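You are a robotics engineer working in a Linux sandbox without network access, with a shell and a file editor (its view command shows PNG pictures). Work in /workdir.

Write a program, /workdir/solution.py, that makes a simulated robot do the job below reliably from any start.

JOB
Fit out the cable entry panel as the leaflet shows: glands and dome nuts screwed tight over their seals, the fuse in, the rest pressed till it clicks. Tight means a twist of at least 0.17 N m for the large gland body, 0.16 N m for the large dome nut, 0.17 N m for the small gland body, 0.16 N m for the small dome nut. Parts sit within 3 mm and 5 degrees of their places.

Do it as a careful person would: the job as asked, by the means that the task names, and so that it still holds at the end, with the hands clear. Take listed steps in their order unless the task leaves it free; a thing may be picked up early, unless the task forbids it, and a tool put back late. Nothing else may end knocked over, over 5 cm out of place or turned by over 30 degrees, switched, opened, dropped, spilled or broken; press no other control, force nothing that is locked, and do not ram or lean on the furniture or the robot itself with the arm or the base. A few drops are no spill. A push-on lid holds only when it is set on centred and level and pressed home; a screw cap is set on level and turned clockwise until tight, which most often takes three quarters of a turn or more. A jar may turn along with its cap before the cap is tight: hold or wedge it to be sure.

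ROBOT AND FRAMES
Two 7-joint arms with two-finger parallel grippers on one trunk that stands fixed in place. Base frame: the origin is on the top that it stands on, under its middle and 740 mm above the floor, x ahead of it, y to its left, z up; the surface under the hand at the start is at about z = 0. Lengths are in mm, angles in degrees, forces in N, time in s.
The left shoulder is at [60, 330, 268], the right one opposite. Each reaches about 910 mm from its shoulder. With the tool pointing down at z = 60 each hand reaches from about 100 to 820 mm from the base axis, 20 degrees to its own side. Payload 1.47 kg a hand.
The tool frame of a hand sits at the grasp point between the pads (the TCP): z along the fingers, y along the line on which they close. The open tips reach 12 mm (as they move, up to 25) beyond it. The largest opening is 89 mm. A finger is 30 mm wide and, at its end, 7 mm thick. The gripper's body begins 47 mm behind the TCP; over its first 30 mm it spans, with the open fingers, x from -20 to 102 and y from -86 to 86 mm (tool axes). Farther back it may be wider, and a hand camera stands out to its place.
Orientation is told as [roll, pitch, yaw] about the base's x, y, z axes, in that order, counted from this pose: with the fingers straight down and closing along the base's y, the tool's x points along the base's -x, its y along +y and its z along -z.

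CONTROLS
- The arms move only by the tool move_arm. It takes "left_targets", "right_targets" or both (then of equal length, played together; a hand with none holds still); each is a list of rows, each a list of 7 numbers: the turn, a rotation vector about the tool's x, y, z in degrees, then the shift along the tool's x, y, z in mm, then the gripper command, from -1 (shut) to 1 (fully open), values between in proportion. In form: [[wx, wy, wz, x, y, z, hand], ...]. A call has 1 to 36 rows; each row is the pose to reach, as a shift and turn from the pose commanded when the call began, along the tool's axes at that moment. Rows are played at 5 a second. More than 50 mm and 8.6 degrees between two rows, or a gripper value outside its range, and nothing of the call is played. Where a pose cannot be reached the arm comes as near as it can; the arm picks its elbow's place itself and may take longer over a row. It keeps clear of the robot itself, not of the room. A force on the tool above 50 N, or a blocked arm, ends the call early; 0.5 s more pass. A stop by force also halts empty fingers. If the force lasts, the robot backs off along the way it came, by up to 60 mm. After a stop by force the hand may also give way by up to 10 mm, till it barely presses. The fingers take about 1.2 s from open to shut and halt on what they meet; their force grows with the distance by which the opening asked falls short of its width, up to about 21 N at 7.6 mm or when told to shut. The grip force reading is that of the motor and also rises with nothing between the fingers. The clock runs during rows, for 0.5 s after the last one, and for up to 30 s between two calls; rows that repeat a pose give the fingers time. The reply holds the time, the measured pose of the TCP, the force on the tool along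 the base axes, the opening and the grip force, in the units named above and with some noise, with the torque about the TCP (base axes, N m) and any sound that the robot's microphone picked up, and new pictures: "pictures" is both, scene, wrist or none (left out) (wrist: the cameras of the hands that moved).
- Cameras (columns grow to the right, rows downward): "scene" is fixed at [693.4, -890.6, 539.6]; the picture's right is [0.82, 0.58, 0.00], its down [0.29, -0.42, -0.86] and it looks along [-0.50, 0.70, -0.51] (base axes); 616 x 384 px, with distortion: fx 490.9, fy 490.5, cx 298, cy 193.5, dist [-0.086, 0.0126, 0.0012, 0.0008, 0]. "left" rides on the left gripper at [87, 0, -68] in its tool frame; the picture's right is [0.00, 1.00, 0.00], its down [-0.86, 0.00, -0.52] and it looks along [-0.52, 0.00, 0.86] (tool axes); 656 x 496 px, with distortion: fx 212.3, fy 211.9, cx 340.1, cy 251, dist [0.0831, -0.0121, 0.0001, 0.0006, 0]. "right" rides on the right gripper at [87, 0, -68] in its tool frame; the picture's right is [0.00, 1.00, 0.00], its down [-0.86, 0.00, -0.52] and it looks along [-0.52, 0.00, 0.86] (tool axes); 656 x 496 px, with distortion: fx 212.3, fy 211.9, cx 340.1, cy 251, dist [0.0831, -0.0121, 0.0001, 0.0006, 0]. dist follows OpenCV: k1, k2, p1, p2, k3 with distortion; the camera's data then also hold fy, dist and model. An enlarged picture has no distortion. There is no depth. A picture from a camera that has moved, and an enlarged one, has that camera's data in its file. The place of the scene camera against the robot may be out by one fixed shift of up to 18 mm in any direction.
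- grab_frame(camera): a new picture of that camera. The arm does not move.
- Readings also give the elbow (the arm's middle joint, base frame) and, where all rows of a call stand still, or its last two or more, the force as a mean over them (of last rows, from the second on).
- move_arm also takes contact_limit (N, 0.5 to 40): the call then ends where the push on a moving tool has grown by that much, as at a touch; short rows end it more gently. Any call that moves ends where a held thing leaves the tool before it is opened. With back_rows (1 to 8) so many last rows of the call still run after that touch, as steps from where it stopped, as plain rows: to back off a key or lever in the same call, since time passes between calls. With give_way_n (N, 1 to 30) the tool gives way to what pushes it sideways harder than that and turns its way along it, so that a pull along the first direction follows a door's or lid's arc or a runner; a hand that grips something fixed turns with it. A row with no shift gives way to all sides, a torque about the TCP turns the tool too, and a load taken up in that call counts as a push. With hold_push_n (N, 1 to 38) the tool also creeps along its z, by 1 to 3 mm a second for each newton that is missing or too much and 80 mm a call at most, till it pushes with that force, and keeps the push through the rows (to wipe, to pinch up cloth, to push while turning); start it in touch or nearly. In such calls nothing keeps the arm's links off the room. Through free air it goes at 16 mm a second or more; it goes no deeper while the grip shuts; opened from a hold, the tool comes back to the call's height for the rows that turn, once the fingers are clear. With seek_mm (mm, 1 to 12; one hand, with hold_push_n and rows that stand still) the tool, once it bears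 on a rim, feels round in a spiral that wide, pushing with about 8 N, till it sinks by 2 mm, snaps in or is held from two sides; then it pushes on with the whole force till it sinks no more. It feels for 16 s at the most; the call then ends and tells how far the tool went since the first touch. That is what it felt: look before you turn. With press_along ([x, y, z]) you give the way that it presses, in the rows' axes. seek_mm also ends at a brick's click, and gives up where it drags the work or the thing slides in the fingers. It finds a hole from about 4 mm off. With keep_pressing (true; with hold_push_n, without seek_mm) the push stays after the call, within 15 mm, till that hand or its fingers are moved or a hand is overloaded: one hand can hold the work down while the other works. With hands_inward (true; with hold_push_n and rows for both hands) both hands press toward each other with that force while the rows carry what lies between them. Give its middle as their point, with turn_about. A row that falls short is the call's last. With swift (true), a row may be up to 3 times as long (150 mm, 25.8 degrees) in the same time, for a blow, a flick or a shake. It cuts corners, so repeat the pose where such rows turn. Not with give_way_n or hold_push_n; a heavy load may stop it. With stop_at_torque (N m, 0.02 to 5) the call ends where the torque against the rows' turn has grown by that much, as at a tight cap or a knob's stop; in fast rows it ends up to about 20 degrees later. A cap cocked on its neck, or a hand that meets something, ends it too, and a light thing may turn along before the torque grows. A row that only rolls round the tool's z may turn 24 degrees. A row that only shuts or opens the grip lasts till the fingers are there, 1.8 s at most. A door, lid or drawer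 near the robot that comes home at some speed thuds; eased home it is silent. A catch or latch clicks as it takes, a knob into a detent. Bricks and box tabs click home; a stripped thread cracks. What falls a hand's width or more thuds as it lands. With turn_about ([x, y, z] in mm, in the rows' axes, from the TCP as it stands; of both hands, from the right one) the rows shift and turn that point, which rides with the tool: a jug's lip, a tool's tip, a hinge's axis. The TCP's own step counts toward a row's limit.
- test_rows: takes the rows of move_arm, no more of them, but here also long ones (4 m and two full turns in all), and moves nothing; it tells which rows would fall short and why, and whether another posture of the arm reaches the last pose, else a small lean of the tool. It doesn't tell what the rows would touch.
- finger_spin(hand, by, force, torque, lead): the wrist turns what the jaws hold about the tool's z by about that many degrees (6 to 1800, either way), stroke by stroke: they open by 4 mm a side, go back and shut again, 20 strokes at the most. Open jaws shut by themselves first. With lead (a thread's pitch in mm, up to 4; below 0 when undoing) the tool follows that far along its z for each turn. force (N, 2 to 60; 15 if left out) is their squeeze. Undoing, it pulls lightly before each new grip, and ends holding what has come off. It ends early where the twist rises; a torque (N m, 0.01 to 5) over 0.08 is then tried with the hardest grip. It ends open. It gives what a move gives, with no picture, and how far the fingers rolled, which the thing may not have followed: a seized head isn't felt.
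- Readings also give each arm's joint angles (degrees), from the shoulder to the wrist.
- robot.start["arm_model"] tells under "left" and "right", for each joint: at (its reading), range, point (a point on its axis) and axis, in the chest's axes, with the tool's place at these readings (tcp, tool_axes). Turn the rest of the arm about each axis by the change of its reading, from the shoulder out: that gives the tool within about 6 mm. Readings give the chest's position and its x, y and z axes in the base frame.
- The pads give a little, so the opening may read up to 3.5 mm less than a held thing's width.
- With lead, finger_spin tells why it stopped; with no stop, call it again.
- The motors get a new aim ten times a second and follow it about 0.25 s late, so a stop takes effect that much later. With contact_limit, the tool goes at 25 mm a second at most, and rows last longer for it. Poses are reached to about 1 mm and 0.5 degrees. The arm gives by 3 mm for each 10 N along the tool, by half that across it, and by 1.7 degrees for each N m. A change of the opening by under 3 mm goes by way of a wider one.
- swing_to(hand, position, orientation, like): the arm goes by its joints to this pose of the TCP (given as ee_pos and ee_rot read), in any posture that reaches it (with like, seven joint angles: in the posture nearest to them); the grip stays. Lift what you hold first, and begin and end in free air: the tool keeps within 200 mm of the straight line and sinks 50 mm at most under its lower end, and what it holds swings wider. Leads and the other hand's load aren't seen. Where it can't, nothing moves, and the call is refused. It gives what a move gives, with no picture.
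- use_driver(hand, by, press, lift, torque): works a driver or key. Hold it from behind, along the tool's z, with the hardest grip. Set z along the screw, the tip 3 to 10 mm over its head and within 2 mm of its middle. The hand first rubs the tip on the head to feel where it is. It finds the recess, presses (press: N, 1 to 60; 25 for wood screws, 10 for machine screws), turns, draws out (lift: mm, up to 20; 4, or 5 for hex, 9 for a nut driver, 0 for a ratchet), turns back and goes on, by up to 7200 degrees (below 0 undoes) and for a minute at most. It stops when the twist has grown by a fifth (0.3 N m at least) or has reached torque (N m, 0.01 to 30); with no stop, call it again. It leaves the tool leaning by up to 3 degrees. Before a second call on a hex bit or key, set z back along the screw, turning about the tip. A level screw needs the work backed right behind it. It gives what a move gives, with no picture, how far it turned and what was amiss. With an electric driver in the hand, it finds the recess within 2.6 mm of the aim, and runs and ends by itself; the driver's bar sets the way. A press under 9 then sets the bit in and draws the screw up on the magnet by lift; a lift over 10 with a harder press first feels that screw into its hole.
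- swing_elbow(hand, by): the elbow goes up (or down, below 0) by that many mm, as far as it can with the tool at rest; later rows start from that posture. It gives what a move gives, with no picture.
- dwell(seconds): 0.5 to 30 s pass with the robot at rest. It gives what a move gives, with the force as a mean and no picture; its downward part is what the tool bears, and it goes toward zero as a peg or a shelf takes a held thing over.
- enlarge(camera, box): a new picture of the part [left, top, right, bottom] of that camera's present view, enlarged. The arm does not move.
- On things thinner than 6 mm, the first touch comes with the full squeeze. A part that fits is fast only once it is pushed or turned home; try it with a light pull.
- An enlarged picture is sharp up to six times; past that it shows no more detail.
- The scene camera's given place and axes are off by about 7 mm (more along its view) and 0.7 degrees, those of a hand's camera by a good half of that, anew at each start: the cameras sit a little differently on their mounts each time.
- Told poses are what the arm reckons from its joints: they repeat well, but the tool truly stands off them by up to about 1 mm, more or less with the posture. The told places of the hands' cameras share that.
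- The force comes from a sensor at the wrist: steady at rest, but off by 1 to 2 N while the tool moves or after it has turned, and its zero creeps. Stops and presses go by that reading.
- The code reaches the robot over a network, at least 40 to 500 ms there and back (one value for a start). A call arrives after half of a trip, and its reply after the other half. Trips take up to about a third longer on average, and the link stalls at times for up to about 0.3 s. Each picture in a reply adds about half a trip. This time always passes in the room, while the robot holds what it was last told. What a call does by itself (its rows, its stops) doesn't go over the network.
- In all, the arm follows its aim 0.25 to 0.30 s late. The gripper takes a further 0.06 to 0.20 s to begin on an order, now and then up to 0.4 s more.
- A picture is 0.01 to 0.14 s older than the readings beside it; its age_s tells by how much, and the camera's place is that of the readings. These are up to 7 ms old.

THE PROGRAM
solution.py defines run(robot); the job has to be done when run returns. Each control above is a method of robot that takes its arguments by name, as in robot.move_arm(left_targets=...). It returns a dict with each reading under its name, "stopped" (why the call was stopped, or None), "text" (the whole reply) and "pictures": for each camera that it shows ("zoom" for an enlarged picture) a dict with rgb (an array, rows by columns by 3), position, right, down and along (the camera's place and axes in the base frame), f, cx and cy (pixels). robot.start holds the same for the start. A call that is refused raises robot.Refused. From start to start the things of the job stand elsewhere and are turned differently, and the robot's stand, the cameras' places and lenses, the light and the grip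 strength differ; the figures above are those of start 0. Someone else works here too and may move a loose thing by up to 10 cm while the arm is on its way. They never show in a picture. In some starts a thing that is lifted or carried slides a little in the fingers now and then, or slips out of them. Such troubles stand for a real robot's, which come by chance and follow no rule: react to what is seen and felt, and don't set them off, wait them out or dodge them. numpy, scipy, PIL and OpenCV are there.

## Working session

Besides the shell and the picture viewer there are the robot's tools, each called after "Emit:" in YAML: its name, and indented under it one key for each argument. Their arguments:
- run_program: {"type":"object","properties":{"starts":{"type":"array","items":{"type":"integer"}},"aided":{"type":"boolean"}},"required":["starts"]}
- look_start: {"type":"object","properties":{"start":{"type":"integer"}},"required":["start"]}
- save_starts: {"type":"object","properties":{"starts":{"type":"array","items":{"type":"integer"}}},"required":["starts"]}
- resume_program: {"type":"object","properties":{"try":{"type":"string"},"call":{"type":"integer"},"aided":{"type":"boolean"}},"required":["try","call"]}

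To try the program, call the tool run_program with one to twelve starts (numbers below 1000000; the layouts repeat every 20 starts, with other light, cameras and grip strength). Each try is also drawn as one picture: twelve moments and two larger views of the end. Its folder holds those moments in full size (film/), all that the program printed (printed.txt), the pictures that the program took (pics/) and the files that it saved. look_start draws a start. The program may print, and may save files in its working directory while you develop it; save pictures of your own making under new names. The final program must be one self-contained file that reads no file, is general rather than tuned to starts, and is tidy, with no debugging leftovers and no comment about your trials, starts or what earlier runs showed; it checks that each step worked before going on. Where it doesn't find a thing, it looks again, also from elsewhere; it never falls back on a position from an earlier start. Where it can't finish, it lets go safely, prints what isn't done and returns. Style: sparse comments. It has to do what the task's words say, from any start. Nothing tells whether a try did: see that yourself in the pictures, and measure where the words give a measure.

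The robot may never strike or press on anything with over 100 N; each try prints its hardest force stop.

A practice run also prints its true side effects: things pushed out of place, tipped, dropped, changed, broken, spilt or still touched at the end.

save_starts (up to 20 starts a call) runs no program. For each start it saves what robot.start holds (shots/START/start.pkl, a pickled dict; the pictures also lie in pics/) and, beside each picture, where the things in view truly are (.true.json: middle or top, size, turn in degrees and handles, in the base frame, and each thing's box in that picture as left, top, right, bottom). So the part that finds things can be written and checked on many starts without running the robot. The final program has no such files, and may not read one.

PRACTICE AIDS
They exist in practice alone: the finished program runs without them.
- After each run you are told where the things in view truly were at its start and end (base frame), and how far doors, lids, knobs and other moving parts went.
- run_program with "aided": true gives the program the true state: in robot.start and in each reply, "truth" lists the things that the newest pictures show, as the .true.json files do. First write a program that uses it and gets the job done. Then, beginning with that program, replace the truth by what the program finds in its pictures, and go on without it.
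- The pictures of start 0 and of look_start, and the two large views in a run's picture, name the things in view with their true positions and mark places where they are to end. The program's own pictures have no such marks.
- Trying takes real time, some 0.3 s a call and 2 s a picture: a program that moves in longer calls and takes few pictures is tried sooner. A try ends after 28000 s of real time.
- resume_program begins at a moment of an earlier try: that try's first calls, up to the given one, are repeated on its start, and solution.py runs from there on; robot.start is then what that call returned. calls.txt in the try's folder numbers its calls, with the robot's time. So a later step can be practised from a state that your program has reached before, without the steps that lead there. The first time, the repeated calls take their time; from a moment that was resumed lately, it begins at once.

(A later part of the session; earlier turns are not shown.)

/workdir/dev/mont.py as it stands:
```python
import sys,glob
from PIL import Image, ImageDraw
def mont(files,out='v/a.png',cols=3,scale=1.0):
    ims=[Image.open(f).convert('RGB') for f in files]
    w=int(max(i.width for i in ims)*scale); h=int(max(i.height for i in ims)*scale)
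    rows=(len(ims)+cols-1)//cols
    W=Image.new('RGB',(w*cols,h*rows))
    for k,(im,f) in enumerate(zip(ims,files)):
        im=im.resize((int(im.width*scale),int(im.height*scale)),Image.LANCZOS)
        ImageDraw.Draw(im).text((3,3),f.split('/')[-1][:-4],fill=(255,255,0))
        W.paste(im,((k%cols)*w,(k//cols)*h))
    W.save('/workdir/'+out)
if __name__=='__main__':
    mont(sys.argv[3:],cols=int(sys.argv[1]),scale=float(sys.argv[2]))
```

Emit:
run_program:
  starts: [430,431,432,433,434,435,436,437,438,439,440,441]
  aided: false

```text
start 430: the program ran to its end; ended at 702 s after 478 calls; force stops 0; side effects: none; picture: runs/044_start430/film.png
truly, at the start (base frame, mm): red gland seal middle [442.0, 122.0, 11.0], turned -152.0 degrees; blue gland seal middle [474.0, 359.0, 11.0], turned -150.0 degrees; fuse middle [268.0, -44.0, 20.0], turned -156.0 degrees; large gland body middle [294.0, 322.0, 16.0], turned -117.0 degrees; large dome nut middle [473.0, 199.0, 11.0], turned -79.0 degrees; small gland body middle [461.0, 302.0, 16.0], turned -128.0 degrees; small dome nut middle [575.0, 349.0, 11.0], turned -87.0 degrees; mains inlet middle [141.0, 28.0, 14.0], turned -74.0 degrees; green indicator middle [231.0, -60.0, 22.0], turned -156.0 degrees; white grommet middle [182.0, -159.0, 9.0], turned -104.0 degrees; fuse holder middle [304.0, -28.0, 20.0], turned -156.0 degrees; fuse cap middle [170.0, -80.0, 7.0], turned -158.0 degrees; leaflet middle [561.0, -20.0, 133.0], turned -126.0 degrees; parts block middle [268.0, -44.0, 8.0], turned -156.0 degrees
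truly, at the end (base frame, mm): red gland seal middle [355.0, 190.0, 66.0], turned -147.0 degrees; fuse middle [249.0, 121.0, 50.0], turned -142.0 degrees; large gland body middle [354.0, 190.0, 53.0], turned 79.0 degrees; large dome nut middle [354.0, 190.0, 72.0], turned -142.0 degrees; small gland body middle [307.0, 143.0, 53.0], turned 53.0 degrees; small dome nut middle [307.0, 143.0, 72.0], turned 60.0 degrees; mains inlet middle [246.0, 48.0, 43.0], turned -135.0 degrees; green indicator middle [284.0, 86.0, 43.0], turned -144.0 degrees; white grommet middle [209.0, 85.0, 47.0], turned -46.0 degrees; fuse holder middle [249.0, 122.0, 41.0], turned -144.0 degrees; fuse cap middle [249.0, 122.0, 63.0], turned -130.0 degrees; parts block middle [267.0, -43.0, 8.0], turned -156.0 degrees; leaflet middle [561.0, -20.0, 133.0], turned -126.0 degrees
white grommet: it is no longer where it was seen; trying again
The panel is fitted out.

start 431: the program ran to its end; ended at 1105 s after 601 calls; force stops 0; side effects: none; picture: runs/044_start431/film.png
truly, at the start (base frame, mm): red gland seal middle [304.0, 6.0, 11.0], turned -25.0 degrees; blue gland seal middle [124.0, 3.0, 11.0], turned -14.0 degrees; fuse middle [596.0, -211.0, 20.0], turned -23.0 degrees; large gland body middle [120.0, -171.0, 16.0], turned -29.0 degrees; large dome nut middle [357.0, 118.0, 11.0], turned -58.0 degrees; small gland body middle [87.0, -71.0, 16.0], turned -24.0 degrees; small dome nut middle [174.0, 166.0, 11.0], turned -4.0 degrees; mains inlet middle [467.0, -172.0, 14.0], turned 19.0 degrees; green indicator middle [633.0, -226.0, 22.0], turned -23.0 degrees; white grommet middle [471.0, -397.0, 9.0], turned -15.0 degrees; fuse holder middle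 [559.0, -195.0, 20.0], turned -23.0 degrees; fuse cap middle [531.0, -247.0, 7.0], turned -40.0 degrees; leaflet middle [631.0, 10.0, 133.0], turned -51.0 degrees; parts block middle [596.0, -211.0, 8.0], turned -23.0 degrees
truly, at the end (base frame, mm): red gland seal middle [269.0, -105.0, 66.0], turned -38.0 degrees; blue gland seal middle [317.0, -152.0, 66.0], turned -55.0 degrees; fuse middle [338.0, -211.0, 50.0], turned -16.0 degrees; large gland body middle [269.0, -105.0, 53.0], turned -133.0 degrees; large dome nut middle [269.0, -105.0, 72.0], turned -7.0 degrees; small gland body middle [317.0, -153.0, 53.0], turned 5.0 degrees; small dome nut middle [317.0, -153.0, 72.0], turned 146.0 degrees; mains inlet middle [411.0, -214.0, 43.0], turned -45.0 degrees; green indicator middle [373.0, -175.0, 43.0], turned -15.0 degrees; white grommet middle [375.0, -250.0, 47.0], turned 89.0 degrees; fuse holder middle [338.0, -211.0, 41.0], turned -14.0 degrees; fuse cap middle [338.0, -211.0, 64.0], turned -32.0 degrees; parts block middle [592.0, -211.0, 8.0], turned -22.0 degrees; leaflet middle [631.0, 10.0, 133.0], turned -51.0 degrees
large gland body: it is no longer where it was seen; trying again
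The panel is fitted out.

start 432: the program ran to its end; ended at 793 s after 501 calls; force stops 0; side effects: none; picture: runs/044_start432/film.png
truly, at the start (base frame, mm): red gland seal middle [166.0, 76.0, 11.0], turned -31.0 degrees; blue gland seal middle [112.0, 88.0, 11.0], turned -70.0 degrees; fuse middle [534.0, -232.0, 20.0], turned -44.0 degrees; large gland body middle [113.0, -120.0, 16.0], turned -50.0 degrees; large dome nut middle [300.0, 26.0, 11.0], turned -52.0 degrees; small gland body middle [129.0, 17.0, 16.0], turned -7.0 degrees; small dome nut middle [202.0, 165.0, 11.0], turned -40.0 degrees; mains inlet middle [457.0, -330.0, 14.0], turned -24.0 degrees; green indicator middle [563.0, -260.0, 22.0], turned -44.0 degrees; white grommet middle [389.0, -303.0, 9.0], turned -23.0 degrees; fuse holder middle [506.0, -204.0, 20.0], turned -44.0 degrees; fuse cap middle [521.0, -291.0, 7.0], turned -58.0 degrees; leaflet middle [525.0, 57.0, 133.0], turned -56.0 degrees; parts block middle [534.0, -232.0, 8.0], turned -44.0 degrees
truly, at the end (base frame, mm): red gland seal middle [234.0, -70.0, 66.0], turned -49.0 degrees; blue gland seal middle [281.0, -118.0, 66.0], turned -118.0 degrees; fuse middle [303.0, -175.0, 50.0], turned -26.0 degrees; large gland body middle [234.0, -70.0, 53.0], turned 116.0 degrees; large dome nut middle [234.0, -70.0, 72.0], turned -173.0 degrees; small gland body middle [281.0, -117.0, 53.0], turned 74.0 degrees; small dome nut middle [281.0, -117.0, 72.0], turned 94.0 degrees; mains inlet middle [376.0, -178.0, 43.0], turned -45.0 degrees; green indicator middle [338.0, -140.0, 43.0], turned -25.0 degrees; white grommet middle [339.0, -215.0, 47.0], turned 74.0 degrees; fuse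 holder middle [303.0, -175.0, 41.0], turned -27.0 degrees; fuse cap middle [303.0, -175.0, 63.0], turned -26.0 degrees; parts block middle [533.0, -232.0, 8.0], turned -44.0 degrees; leaflet middle [525.0, 57.0, 133.0], turned -56.0 degrees
small gland body: it is no longer where it was seen; trying again
small gland body: it slipped out of the fingers; trying again
The panel is fitted out.

start 433: the program ran to its end; ended at 929 s after 531 calls; force stops 0; side effects: none; picture: runs/044_start433/film.png
truly, at the start (base frame, mm): red gland seal middle [269.0, -71.0, 11.0], turned -24.0 degrees; blue gland seal middle [181.0, 100.0, 11.0], turned -77.0 degrees; fuse middle [580.0, -258.0, 20.0], turned -20.0 degrees; large gland body middle [95.0, -197.0, 16.0], turned -9.0 degrees; large dome nut middle [312.0, -32.0, 11.0], turned -31.0 degrees; small gland body middle [58.0, -61.0, 16.0], turned -60.0 degrees; small dome nut middle [208.0, 154.0, 11.0], turned -47.0 degrees; mains inlet middle [293.0, -385.0, 14.0], turned -29.0 degrees; green indicator middle [618.0, -271.0, 22.0], turned -20.0 degrees; white grommet middle [570.0, -401.0, 9.0], turned -66.0 degrees; fuse holder middle [542.0, -244.0, 20.0], turned -20.0 degrees; fuse cap middle [472.0, -182.0, 7.0], turned -81.0 degrees; leaflet middle [464.0, 46.0, 133.0], turned -46.0 degrees; parts block middle [580.0, -258.0, 8.0], turned -20.0 degrees
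truly, at the end (base frame, mm): red gland seal middle [234.0, -141.0, 66.0], turned -23.0 degrees; blue gland seal middle [281.0, -188.0, 66.0], turned -120.0 degrees; fuse middle [303.0, -246.0, 50.0], turned -16.0 degrees; large gland body middle [234.0, -141.0, 53.0], turned -13.0 degrees; large dome nut middle [234.0, -141.0, 72.0], turned -137.0 degrees; small gland body middle [281.0, -188.0, 53.0], turned 3.0 degrees; small dome nut middle [281.0, -188.0, 72.0], turned 81.0 degrees; mains inlet middle [376.0, -249.0, 43.0], turned -45.0 degrees; green indicator middle [338.0, -211.0, 43.0], turned 4.0 degrees; white grommet middle [339.0, -286.0, 47.0], turned 33.0 degrees; fuse holder middle [303.0, -246.0, 41.0], turned -15.0 degrees; fuse cap middle [303.0, -246.0, 63.0], turned -77.0 degrees; parts block middle [579.0, -258.0, 8.0], turned -20.0 degrees; leaflet middle [464.0, 46.0, 133.0], turned -46.0 degrees
small gland body: the fingers could not get down beside it; trying again
The panel is fitted out.

start 434: the program ran to its end; ended at 813 s after 436 calls; force stops 0; side effects: none; picture: runs/044_start434/film.png
truly, at the start (base frame, mm): red gland seal middle [404.0, 441.0, 11.0], turned -130.0 degrees; blue gland seal middle [459.0, 451.0, 11.0], turned -104.0 degrees; fuse middle [231.0, -9.0, 20.0], turned -122.0 degrees; large gland body middle [295.0, 356.0, 16.0], turned -144.0 degrees; large dome nut middle [486.0, 231.0, 11.0], turned -74.0 degrees; small gland body middle [407.0, 518.0, 16.0], turned -140.0 degrees; small dome nut middle [545.0, 278.0, 11.0], turned -108.0 degrees; mains inlet middle [24.0, 104.0, 14.0], turned -82.0 degrees; green indicator middle [210.0, -43.0, 22.0], turned -122.0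 degrees; white grommet middle [140.0, -87.0, 9.0], turned -156.0 degrees; fuse holder middle [253.0, 25.0, 20.0], turned -122.0 degrees; fuse cap middle [142.0, 44.0, 7.0], turned -155.0 degrees; leaflet middle [558.0, 39.0, 133.0], turned -129.0 degrees; parts block middle [231.0, -9.0, 8.0], turned -122.0 degrees
truly, at the end (base frame, mm): red gland seal middle [354.0, 260.0, 66.0], turned -161.0 degrees; blue gland seal middle [307.0, 213.0, 66.0], turned -145.0 degrees; fuse middle [249.0, 193.0, 50.0], turned -98.0 degrees; large gland body middle [354.0, 261.0, 53.0], turned 77.0 degrees; large dome nut middle [354.0, 261.0, 72.0], turned 111.0 degrees; small gland body middle [307.0, 214.0, 53.0], turned 4.0 degrees; small dome nut middle [307.0, 214.0, 72.0], turned 25.0 degrees; mains inlet middle [246.0, 119.0, 43.0], turned -135.0 degrees; green indicator middle [284.0, 157.0, 43.0], turned -85.0 degrees; white grommet middle [209.0, 156.0, 47.0], turned -40.0 degrees; fuse holder middle [249.0, 192.0, 41.0], turned -98.0 degrees; fuse cap middle [249.0, 192.0, 63.0], turned -116.0 degrees; parts block middle [231.0, -8.0, 8.0], turned -122.0 degrees; leaflet middle [558.0, 39.0, 133.0], turned -129.0 degrees
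The panel is fitted out.

start 435: the program ran to its end; ended at 629 s after 431 calls; force stops 0; side effects: none; picture: runs/044_start435/film.png
truly, at the start (base frame, mm): red gland seal middle [479.0, 306.0, 11.0], turned -164.0 degrees; blue gland seal middle [604.0, 311.0, 11.0], turned -106.0 degrees; fuse middle [244.0, -81.0, 20.0], turned -163.0 degrees; large gland body middle [405.0, 458.0, 16.0], turned -152.0 degrees; large dome nut middle [542.0, 270.0, 11.0], turned -138.0 degrees; small gland body middle [475.0, 406.0, 16.0], turned -129.0 degrees; small dome nut middle [566.0, 447.0, 11.0], turned -93.0 degrees; mains inlet middle [309.0, 46.0, 14.0], turned -69.0 degrees; green indicator middle [206.0, -93.0, 22.0], turned -163.0 degrees; white grommet middle [103.0, 83.0, 9.0], turned -165.0 degrees; fuse holder middle [283.0, -70.0, 20.0], turned -163.0 degrees; leaflet middle [580.0, 55.0, 133.0], turned -139.0 degrees; parts block middle [244.0, -81.0, 8.0], turned -163.0 degrees
truly, at the end (base frame, mm): red gland seal middle [354.0, 261.0, 66.0], turned -177.0 degrees; blue gland seal middle [307.0, 214.0, 66.0], turned -132.0 degrees; fuse middle [248.0, 193.0, 50.0], turned -138.0 degrees; large gland body middle [354.0, 261.0, 53.0], turned 17.0 degrees; large dome nut middle [354.0, 261.0, 72.0], turned 54.0 degrees; small gland body middle [307.0, 214.0, 53.0], turned 65.0 degrees; small dome nut middle [307.0, 214.0, 72.0], turned 33.0 degrees; mains inlet middle [246.0, 119.0, 43.0], turned -135.0 degrees; green indicator middle [284.0, 157.0, 43.0], turned -126.0 degrees; white grommet middle [209.0, 156.0, 47.0], turned 70.0 degrees; fuse holder middle [249.0, 192.0, 41.0], turned -139.0 degrees;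 fuse cap middle [249.0, 192.0, 63.0], turned -108.0 degrees; parts block middle [244.0, -80.0, 8.0], turned -163.0 degrees; leaflet middle [580.0, 55.0, 133.0], turned -139.0 degrees
The panel is fitted out.

start 436: the program ran to its end; ended at 1043 s after 737 calls; force stops 0; side effects: none; picture: runs/044_start436/film.png
truly, at the start (base frame, mm): red gland seal middle [518.0, 308.0, 11.0], turned -147.0 degrees; blue gland seal middle [415.0, 446.0, 11.0], turned -132.0 degrees; large gland body middle [314.0, 371.0, 16.0], turned -119.0 degrees; large dome nut middle [540.0, 179.0, 11.0], turned -119.0 degrees; small gland body middle [462.0, 471.0, 16.0], turned -149.0 degrees; small dome nut middle [571.0, 337.0, 11.0], turned -99.0 degrees; mains inlet middle [40.0, 80.0, 14.0], turned -86.0 degrees; green indicator middle [199.0, -94.0, 22.0], turned -103.0 degrees; white grommet middle [104.0, 129.0, 9.0], turned -121.0 degrees; fuse holder middle [218.0, -17.0, 20.0], turned -103.0 degrees; fuse cap middle [270.0, 23.0, 7.0], turned -158.0 degrees; leaflet middle [552.0, -41.0, 133.0], turned -139.0 degrees; parts block middle [209.0, -55.0, 8.0], turned -103.0 degrees
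truly, at the end (base frame, mm): red gland seal middle [354.0, 261.0, 66.0], turned 31.0 degrees; large gland body middle [354.0, 261.0, 53.0], turned -163.0 degrees; large dome nut middle [354.0, 261.0, 72.0], turned 172.0 degrees; small gland body middle [307.0, 214.0, 53.0], turned 125.0 degrees; small dome nut middle [307.0, 214.0, 72.0], turned 93.0 degrees; mains inlet middle [246.0, 119.0, 43.0], turned -135.0 degrees; green indicator middle [284.0, 157.0, 43.0], turned -66.0 degrees; white grommet middle [209.0, 156.0, 47.0], turned -5.0 degrees; fuse holder middle [249.0, 192.0, 41.0], turned -80.0 degrees; fuse cap middle [249.0, 192.0, 63.0], turned -134.0 degrees; parts block middle [208.0, -54.0, 8.0], turned -103.0 degrees; leaflet middle [552.0, -41.0, 133.0], turned -139.0 degrees
red gland seal: it slipped out of the fingers; trying again
mains inlet: it is no longer where it was seen; trying again
mains inlet: it is no longer where it was seen; trying again
mains inlet: it slipped out of the fingers; trying again
The panel is fitted out.

start 437: the program ran to its end; ended at 673 s after 435 calls; force stops 0; side effects: none; picture: runs/044_start437/film.png
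truly, at the start (base frame, mm): red gland seal middle [505.0, 182.0, 11.0], turned -143.0 degrees; blue gland seal middle [494.0, 396.0, 11.0], turned -165.0 degrees; fuse middle [218.0, -40.0, 20.0], turned -119.0 degrees; large gland body middle [426.0, 400.0, 16.0], turned -152.0 degrees; large dome nut middle [535.0, 242.0, 11.0], turned -94.0 degrees; small gland body middle [416.0, 513.0, 16.0], turned -91.0 degrees; small dome nut middle [604.0, 398.0, 11.0], turned -110.0 degrees; mains inlet middle [115.0, 134.0, 14.0], turned -80.0 degrees; green indicator middle [199.0, -75.0, 22.0], turned -119.0 degrees; white grommet middle [130.0, -22.0, 9.0], turned -142.0 degrees; fuse holder middle [238.0, -5.0, 20.0], turned -119.0 degrees; leaflet middle [519.0, 0.0, 133.0], turned -137.0 degrees; parts block middle [218.0, -40.0, 8.0], turned -119.0 degrees
truly, at the end (base frame, mm): red gland seal middle [354.0, 261.0, 66.0], turned -143.0 degrees; blue gland seal middle [306.0, 213.0, 66.0], turned 154.0 degrees; large gland body middle [354.0, 261.0, 53.0], turned 17.0 degrees; large dome nut middle [354.0, 261.0, 72.0], turned 113.0 degrees; small gland body middle [307.0, 214.0, 53.0], turned 65.0 degrees; small dome nut middle [307.0, 214.0, 72.0], turned 26.0 degrees; mains inlet middle [246.0, 119.0, 43.0], turned -135.0 degrees; green indicator middle [284.0, 157.0, 43.0], turned -81.0 degrees; white grommet middle [209.0, 156.0, 47.0], turned -32.0 degrees; fuse holder middle [249.0, 192.0, 41.0], turned -95.0 degrees; fuse cap middle [249.0, 192.0, 63.0], turned -76.0 degrees; parts block middle [218.0, -38.0, 8.0], turned -119.0 degrees; leaflet middle [519.0, 0.0, 133.0], turned -137.0 degrees
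The panel is fitted out.

start 438: the program ran to its end; ended at 812 s after 481 calls; force stops 0; side effects: none; picture: runs/044_start438/film.png
truly, at the start (base frame, mm): red gland seal middle [285.0, 86.0, 11.0], turned -74.0 degrees; blue gland seal middle [242.0, 26.0, 11.0], turned -69.0 degrees; fuse middle [519.0, -166.0, 20.0], turned -52.0 degrees; large gland body middle [80.0, -140.0, 16.0], turned -45.0 degrees; large dome nut middle [300.0, -25.0, 11.0], turned 13.0 degrees; small gland body middle [100.0, -22.0, 16.0], turned -67.0 degrees; small dome nut middle [116.0, 49.0, 11.0], turned -43.0 degrees; mains inlet middle [455.0, -340.0, 14.0], turned -35.0 degrees; green indicator middle [544.0, -198.0, 22.0], turned -52.0 degrees; white grommet middle [417.0, -402.0, 9.0], turned -78.0 degrees; fuse holder middle [494.0, -135.0, 20.0], turned -52.0 degrees; fuse cap middle [484.0, -289.0, 7.0], turned -67.0 degrees; leaflet middle [487.0, 133.0, 133.0], turned -34.0 degrees; parts block middle [519.0, -166.0, 8.0], turned -52.0 degrees
truly, at the end (base frame, mm): red gland seal middle [269.0, -105.0, 66.0], turned -87.0 degrees; blue gland seal middle [317.0, -153.0, 66.0], turned -95.0 degrees; fuse middle [338.0, -211.0, 50.0], turned -51.0 degrees; large gland body middle [269.0, -105.0, 53.0], turned -133.0 degrees; large dome nut middle [269.0, -105.0, 72.0], turned -66.0 degrees; small gland body middle [317.0, -153.0, 53.0], turned -55.0 degrees; small dome nut middle [317.0, -153.0, 72.0], turned -95.0 degrees; mains inlet middle [412.0, -214.0, 43.0], turned -45.0 degrees; green indicator middle [373.0, -175.0, 43.0], turned -40.0 degrees; white grommet middle [375.0, -250.0, 47.0], turned 178.0 degrees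; fuse holder middle [338.0, -211.0, 41.0], turned -58.0 degrees; fuse cap middle [338.0, -211.0, 63.0], turned -43.0 degrees; parts block middle [518.0, -167.0, 8.0], turned -51.0 degrees; leaflet middle [487.0, 133.0, 133.0], turned -34.0 degrees
The panel is fitted out.

start 439: the program ran to its end; ended at 877 s after 528 calls; force stops 0; side effects: none; picture: runs/044_start439/film.png
truly, at the start (base frame, mm): red gland seal middle [108.0, -30.0, 11.0], turned -61.0 degrees; blue gland seal middle [179.0, 148.0, 11.0], turned -37.0 degrees; fuse middle [551.0, -250.0, 20.0], turned -44.0 degrees; large gland body middle [288.0, 16.0, 16.0], turned -5.0 degrees; large dome nut middle [236.0, 67.0, 11.0], turned -18.0 degrees; small gland body middle [78.0, 80.0, 16.0], turned -34.0 degrees; small dome nut middle [269.0, 163.0, 11.0], turned -38.0 degrees; mains inlet middle [340.0, -305.0, 14.0], turned 7.0 degrees; green indicator middle [579.0, -278.0, 22.0], turned -44.0 degrees; white grommet middle [498.0, -356.0, 9.0], turned -8.0 degrees; fuse holder middle [522.0, -222.0, 20.0], turned -44.0 degrees; fuse cap middle [494.0, -138.0, 7.0], turned -83.0 degrees; leaflet middle [529.0, 63.0, 133.0], turned -48.0 degrees; parts block middle [551.0, -250.0, 8.0], turned -44.0 degrees
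truly, at the end (base frame, mm): red gland seal middle [234.0, -70.0, 66.0], turned -81.0 degrees; blue gland seal middle [281.0, -117.0, 66.0], turned -67.0 degrees; fuse middle [303.0, -176.0, 50.0], turned -26.0 degrees; large gland body middle [234.0, -70.0, 53.0], turned -79.0 degrees; large dome nut middle [234.0, -70.0, 72.0], turned 62.0 degrees; small gland body middle [281.0, -117.0, 53.0], turned -106.0 degrees; small dome nut middle [281.0, -117.0, 72.0], turned 99.0 degrees; mains inlet middle [376.0, -178.0, 43.0], turned -45.0 degrees; green indicator middle [338.0, -140.0, 43.0], turned 2.0 degrees; white grommet middle [339.0, -215.0, 47.0], turned 30.0 degrees; fuse holder middle [303.0, -175.0, 41.0], turned -27.0 degrees; fuse cap middle [303.0, -175.0, 63.0], turned -81.0 degrees; parts block middle [549.0, -251.0, 8.0], turned -44.0 degrees; leaflet middle [529.0, 63.0, 133.0], turned -48.0 degrees
large dome nut: it slipped out of the fingers; trying again
large dome nut: it is no longer where it was seen; trying again
The panel is fitted out.

start 440: the program ran to its end; ended at 751 s after 459 calls; force stops 0; side effects: none; picture: runs/044_start440/film.png
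truly, at the start (base frame, mm): red gland seal middle [167.0, -44.0, 11.0], turned -24.0 degrees; blue gland seal middle [214.0, 52.0, 11.0], turned -67.0 degrees; fuse middle [586.0, -307.0, 20.0], turned -41.0 degrees; large gland body middle [21.0, -151.0, 16.0], turned -25.0 degrees; large dome nut middle [297.0, -62.0, 11.0], turned -34.0 degrees; small gland body middle [89.0, -64.0, 16.0], turned -59.0 degrees; small dome nut middle [55.0, 68.0, 11.0], turned -55.0 degrees; mains inlet middle [483.0, -241.0, 14.0], turned -34.0 degrees; green indicator middle [616.0, -333.0, 22.0], turned -41.0 degrees; white grommet middle [386.0, -410.0, 9.0], turned -35.0 degrees; fuse holder middle [555.0, -281.0, 20.0], turned -41.0 degrees; fuse cap middle [499.0, -386.0, 7.0], turned -79.0 degrees; leaflet middle [488.0, 20.0, 133.0], turned -42.0 degrees; parts block middle [586.0, -307.0, 8.0], turned -41.0 degrees
truly, at the end (base frame, mm): red gland seal middle [234.0, -141.0, 66.0], turned -53.0 degrees; blue gland seal middle [281.0, -188.0, 66.0], turned -109.0 degrees; fuse middle [302.0, -246.0, 50.0], turned -23.0 degrees; large gland body middle [234.0, -141.0, 53.0], turned 168.0 degrees; large dome nut middle [234.0, -141.0, 72.0], turned -128.0 degrees; small gland body middle [281.0, -188.0, 53.0], turned 2.0 degrees; small dome nut middle [281.0, -188.0, 72.0], turned -158.0 degrees; mains inlet middle [376.0, -249.0, 43.0], turned -45.0 degrees; green indicator middle [338.0, -211.0, 43.0], turned -18.0 degrees; white grommet middle [339.0, -286.0, 47.0], turned -147.0 degrees; fuse holder middle [303.0, -246.0, 41.0], turned -21.0 degrees; fuse cap middle [303.0, -246.0, 63.0], turned -60.0 degrees; leaflet middle [488.0, 20.0, 133.0], turned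 -42.0 degrees; parts block middle [584.0, -307.0, 8.0], turned -41.0 degrees
large gland body: it is no longer where it was seen; trying again
The panel is fitted out.

start 441: the program ran to its end; ended at 902 s after 491 calls; force stops 0; side effects: none; picture: runs/044_start441/film.png
truly, at the start (base frame, mm): red gland seal middle [474.0, 366.0, 11.0], turned -161.0 degrees; blue gland seal middle [515.0, 409.0, 11.0], turned -131.0 degrees; large gland body middle [389.0, 447.0, 16.0], turned -116.0 degrees; large dome nut middle [440.0, 196.0, 11.0], turned -76.0 degrees; small gland body middle [433.0, 508.0, 16.0], turned -105.0 degrees; small dome nut middle [447.0, 304.0, 11.0], turned -108.0 degrees; mains inlet middle [51.0, 79.0, 14.0], turned -128.0 degrees; green indicator middle [216.0, -81.0, 22.0], turned -126.0 degrees; white grommet middle [118.0, -87.0, 9.0], turned -117.0 degrees; fuse holder middle [263.0, -16.0, 20.0], turned -126.0 degrees; fuse cap middle [136.0, -17.0, 7.0], turned -109.0 degrees; leaflet middle [553.0, -17.0, 133.0], turned -130.0 degrees; parts block middle [239.0, -48.0, 8.0], turned -126.0 degrees
truly, at the end (base frame, mm): red gland seal middle [354.0, 261.0, 66.0], turned -174.0 degrees; blue gland seal middle [307.0, 214.0, 66.0], turned -173.0 degrees; fuse middle [249.0, 193.0, 50.0], turned -102.0 degrees; large gland body middle [354.0, 261.0, 53.0], turned 77.0 degrees; large dome nut middle [354.0, 261.0, 72.0], turned 116.0 degrees; small gland body middle [307.0, 214.0, 53.0], turned -175.0 degrees; small dome nut middle [307.0, 214.0, 72.0], turned 151.0 degrees; mains inlet middle [246.0, 119.0, 43.0], turned -135.0 degrees; green indicator middle [284.0, 157.0, 43.0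], turned -89.0 degrees; white grommet middle [209.0, 156.0, 47.0], turned 117.0 degrees; fuse holder middle [249.0, 192.0, 41.0], turned -102.0 degrees; fuse cap middle [249.0, 192.0, 63.0], turned -70.0 degrees; parts block middle [239.0, -47.0, 8.0], turned -125.0 degrees; leaflet middle [553.0, -17.0, 133.0], turned -130.0 degrees
small gland body: the fingers did not close on it; trying again
The panel is fitted out.
```

```bash
cd /workdir; cat > dev/t68.py <<'E'
import sys,glob,numpy as np
from PIL import Image
from mont import mont
def zooms(r): return sorted(glob.glob(f'/workdir/runs/{r}/pics/*_zoom.png'))
def share(f,kind):
    a=np.array(Image.open(f).convert('RGB').resize((120,90))).astype(int); r,g,b=np.moveaxis(a,2,0)
    return ((b>r+45)&(b>g+20)).mean() if kind=='blue' else ((r>g+50)&(r>b+50)&(abs(g-b)<30)).mean()
out=[]
for a in sys.argv[1:]:
    r,kind=a.split(':'); Z=zooms(r)
    if kind=='fuse': out+=[Z[k] for k in (-7,-6,-3,-1)]
    else:
        s=[share(f,kind) for f in Z]; k=int(np.argmax(s)); big=[i for i,x in enumerate(s) if x>0.35*s[k]]
        out+=[Z[i] for i in big[-3:]]+[Z[min(big[-1]+3,len(Z)-1)]]
mont(out,cols=4,scale=0.42)
E
cd dev; python3 t68.py 044_start430:blue 044_start436:blue 044_start436:fuse 044_start437:fuse 044_start431:fuse; grep -c . ../runs/044_start431/calls.txt
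```

```text
601
```

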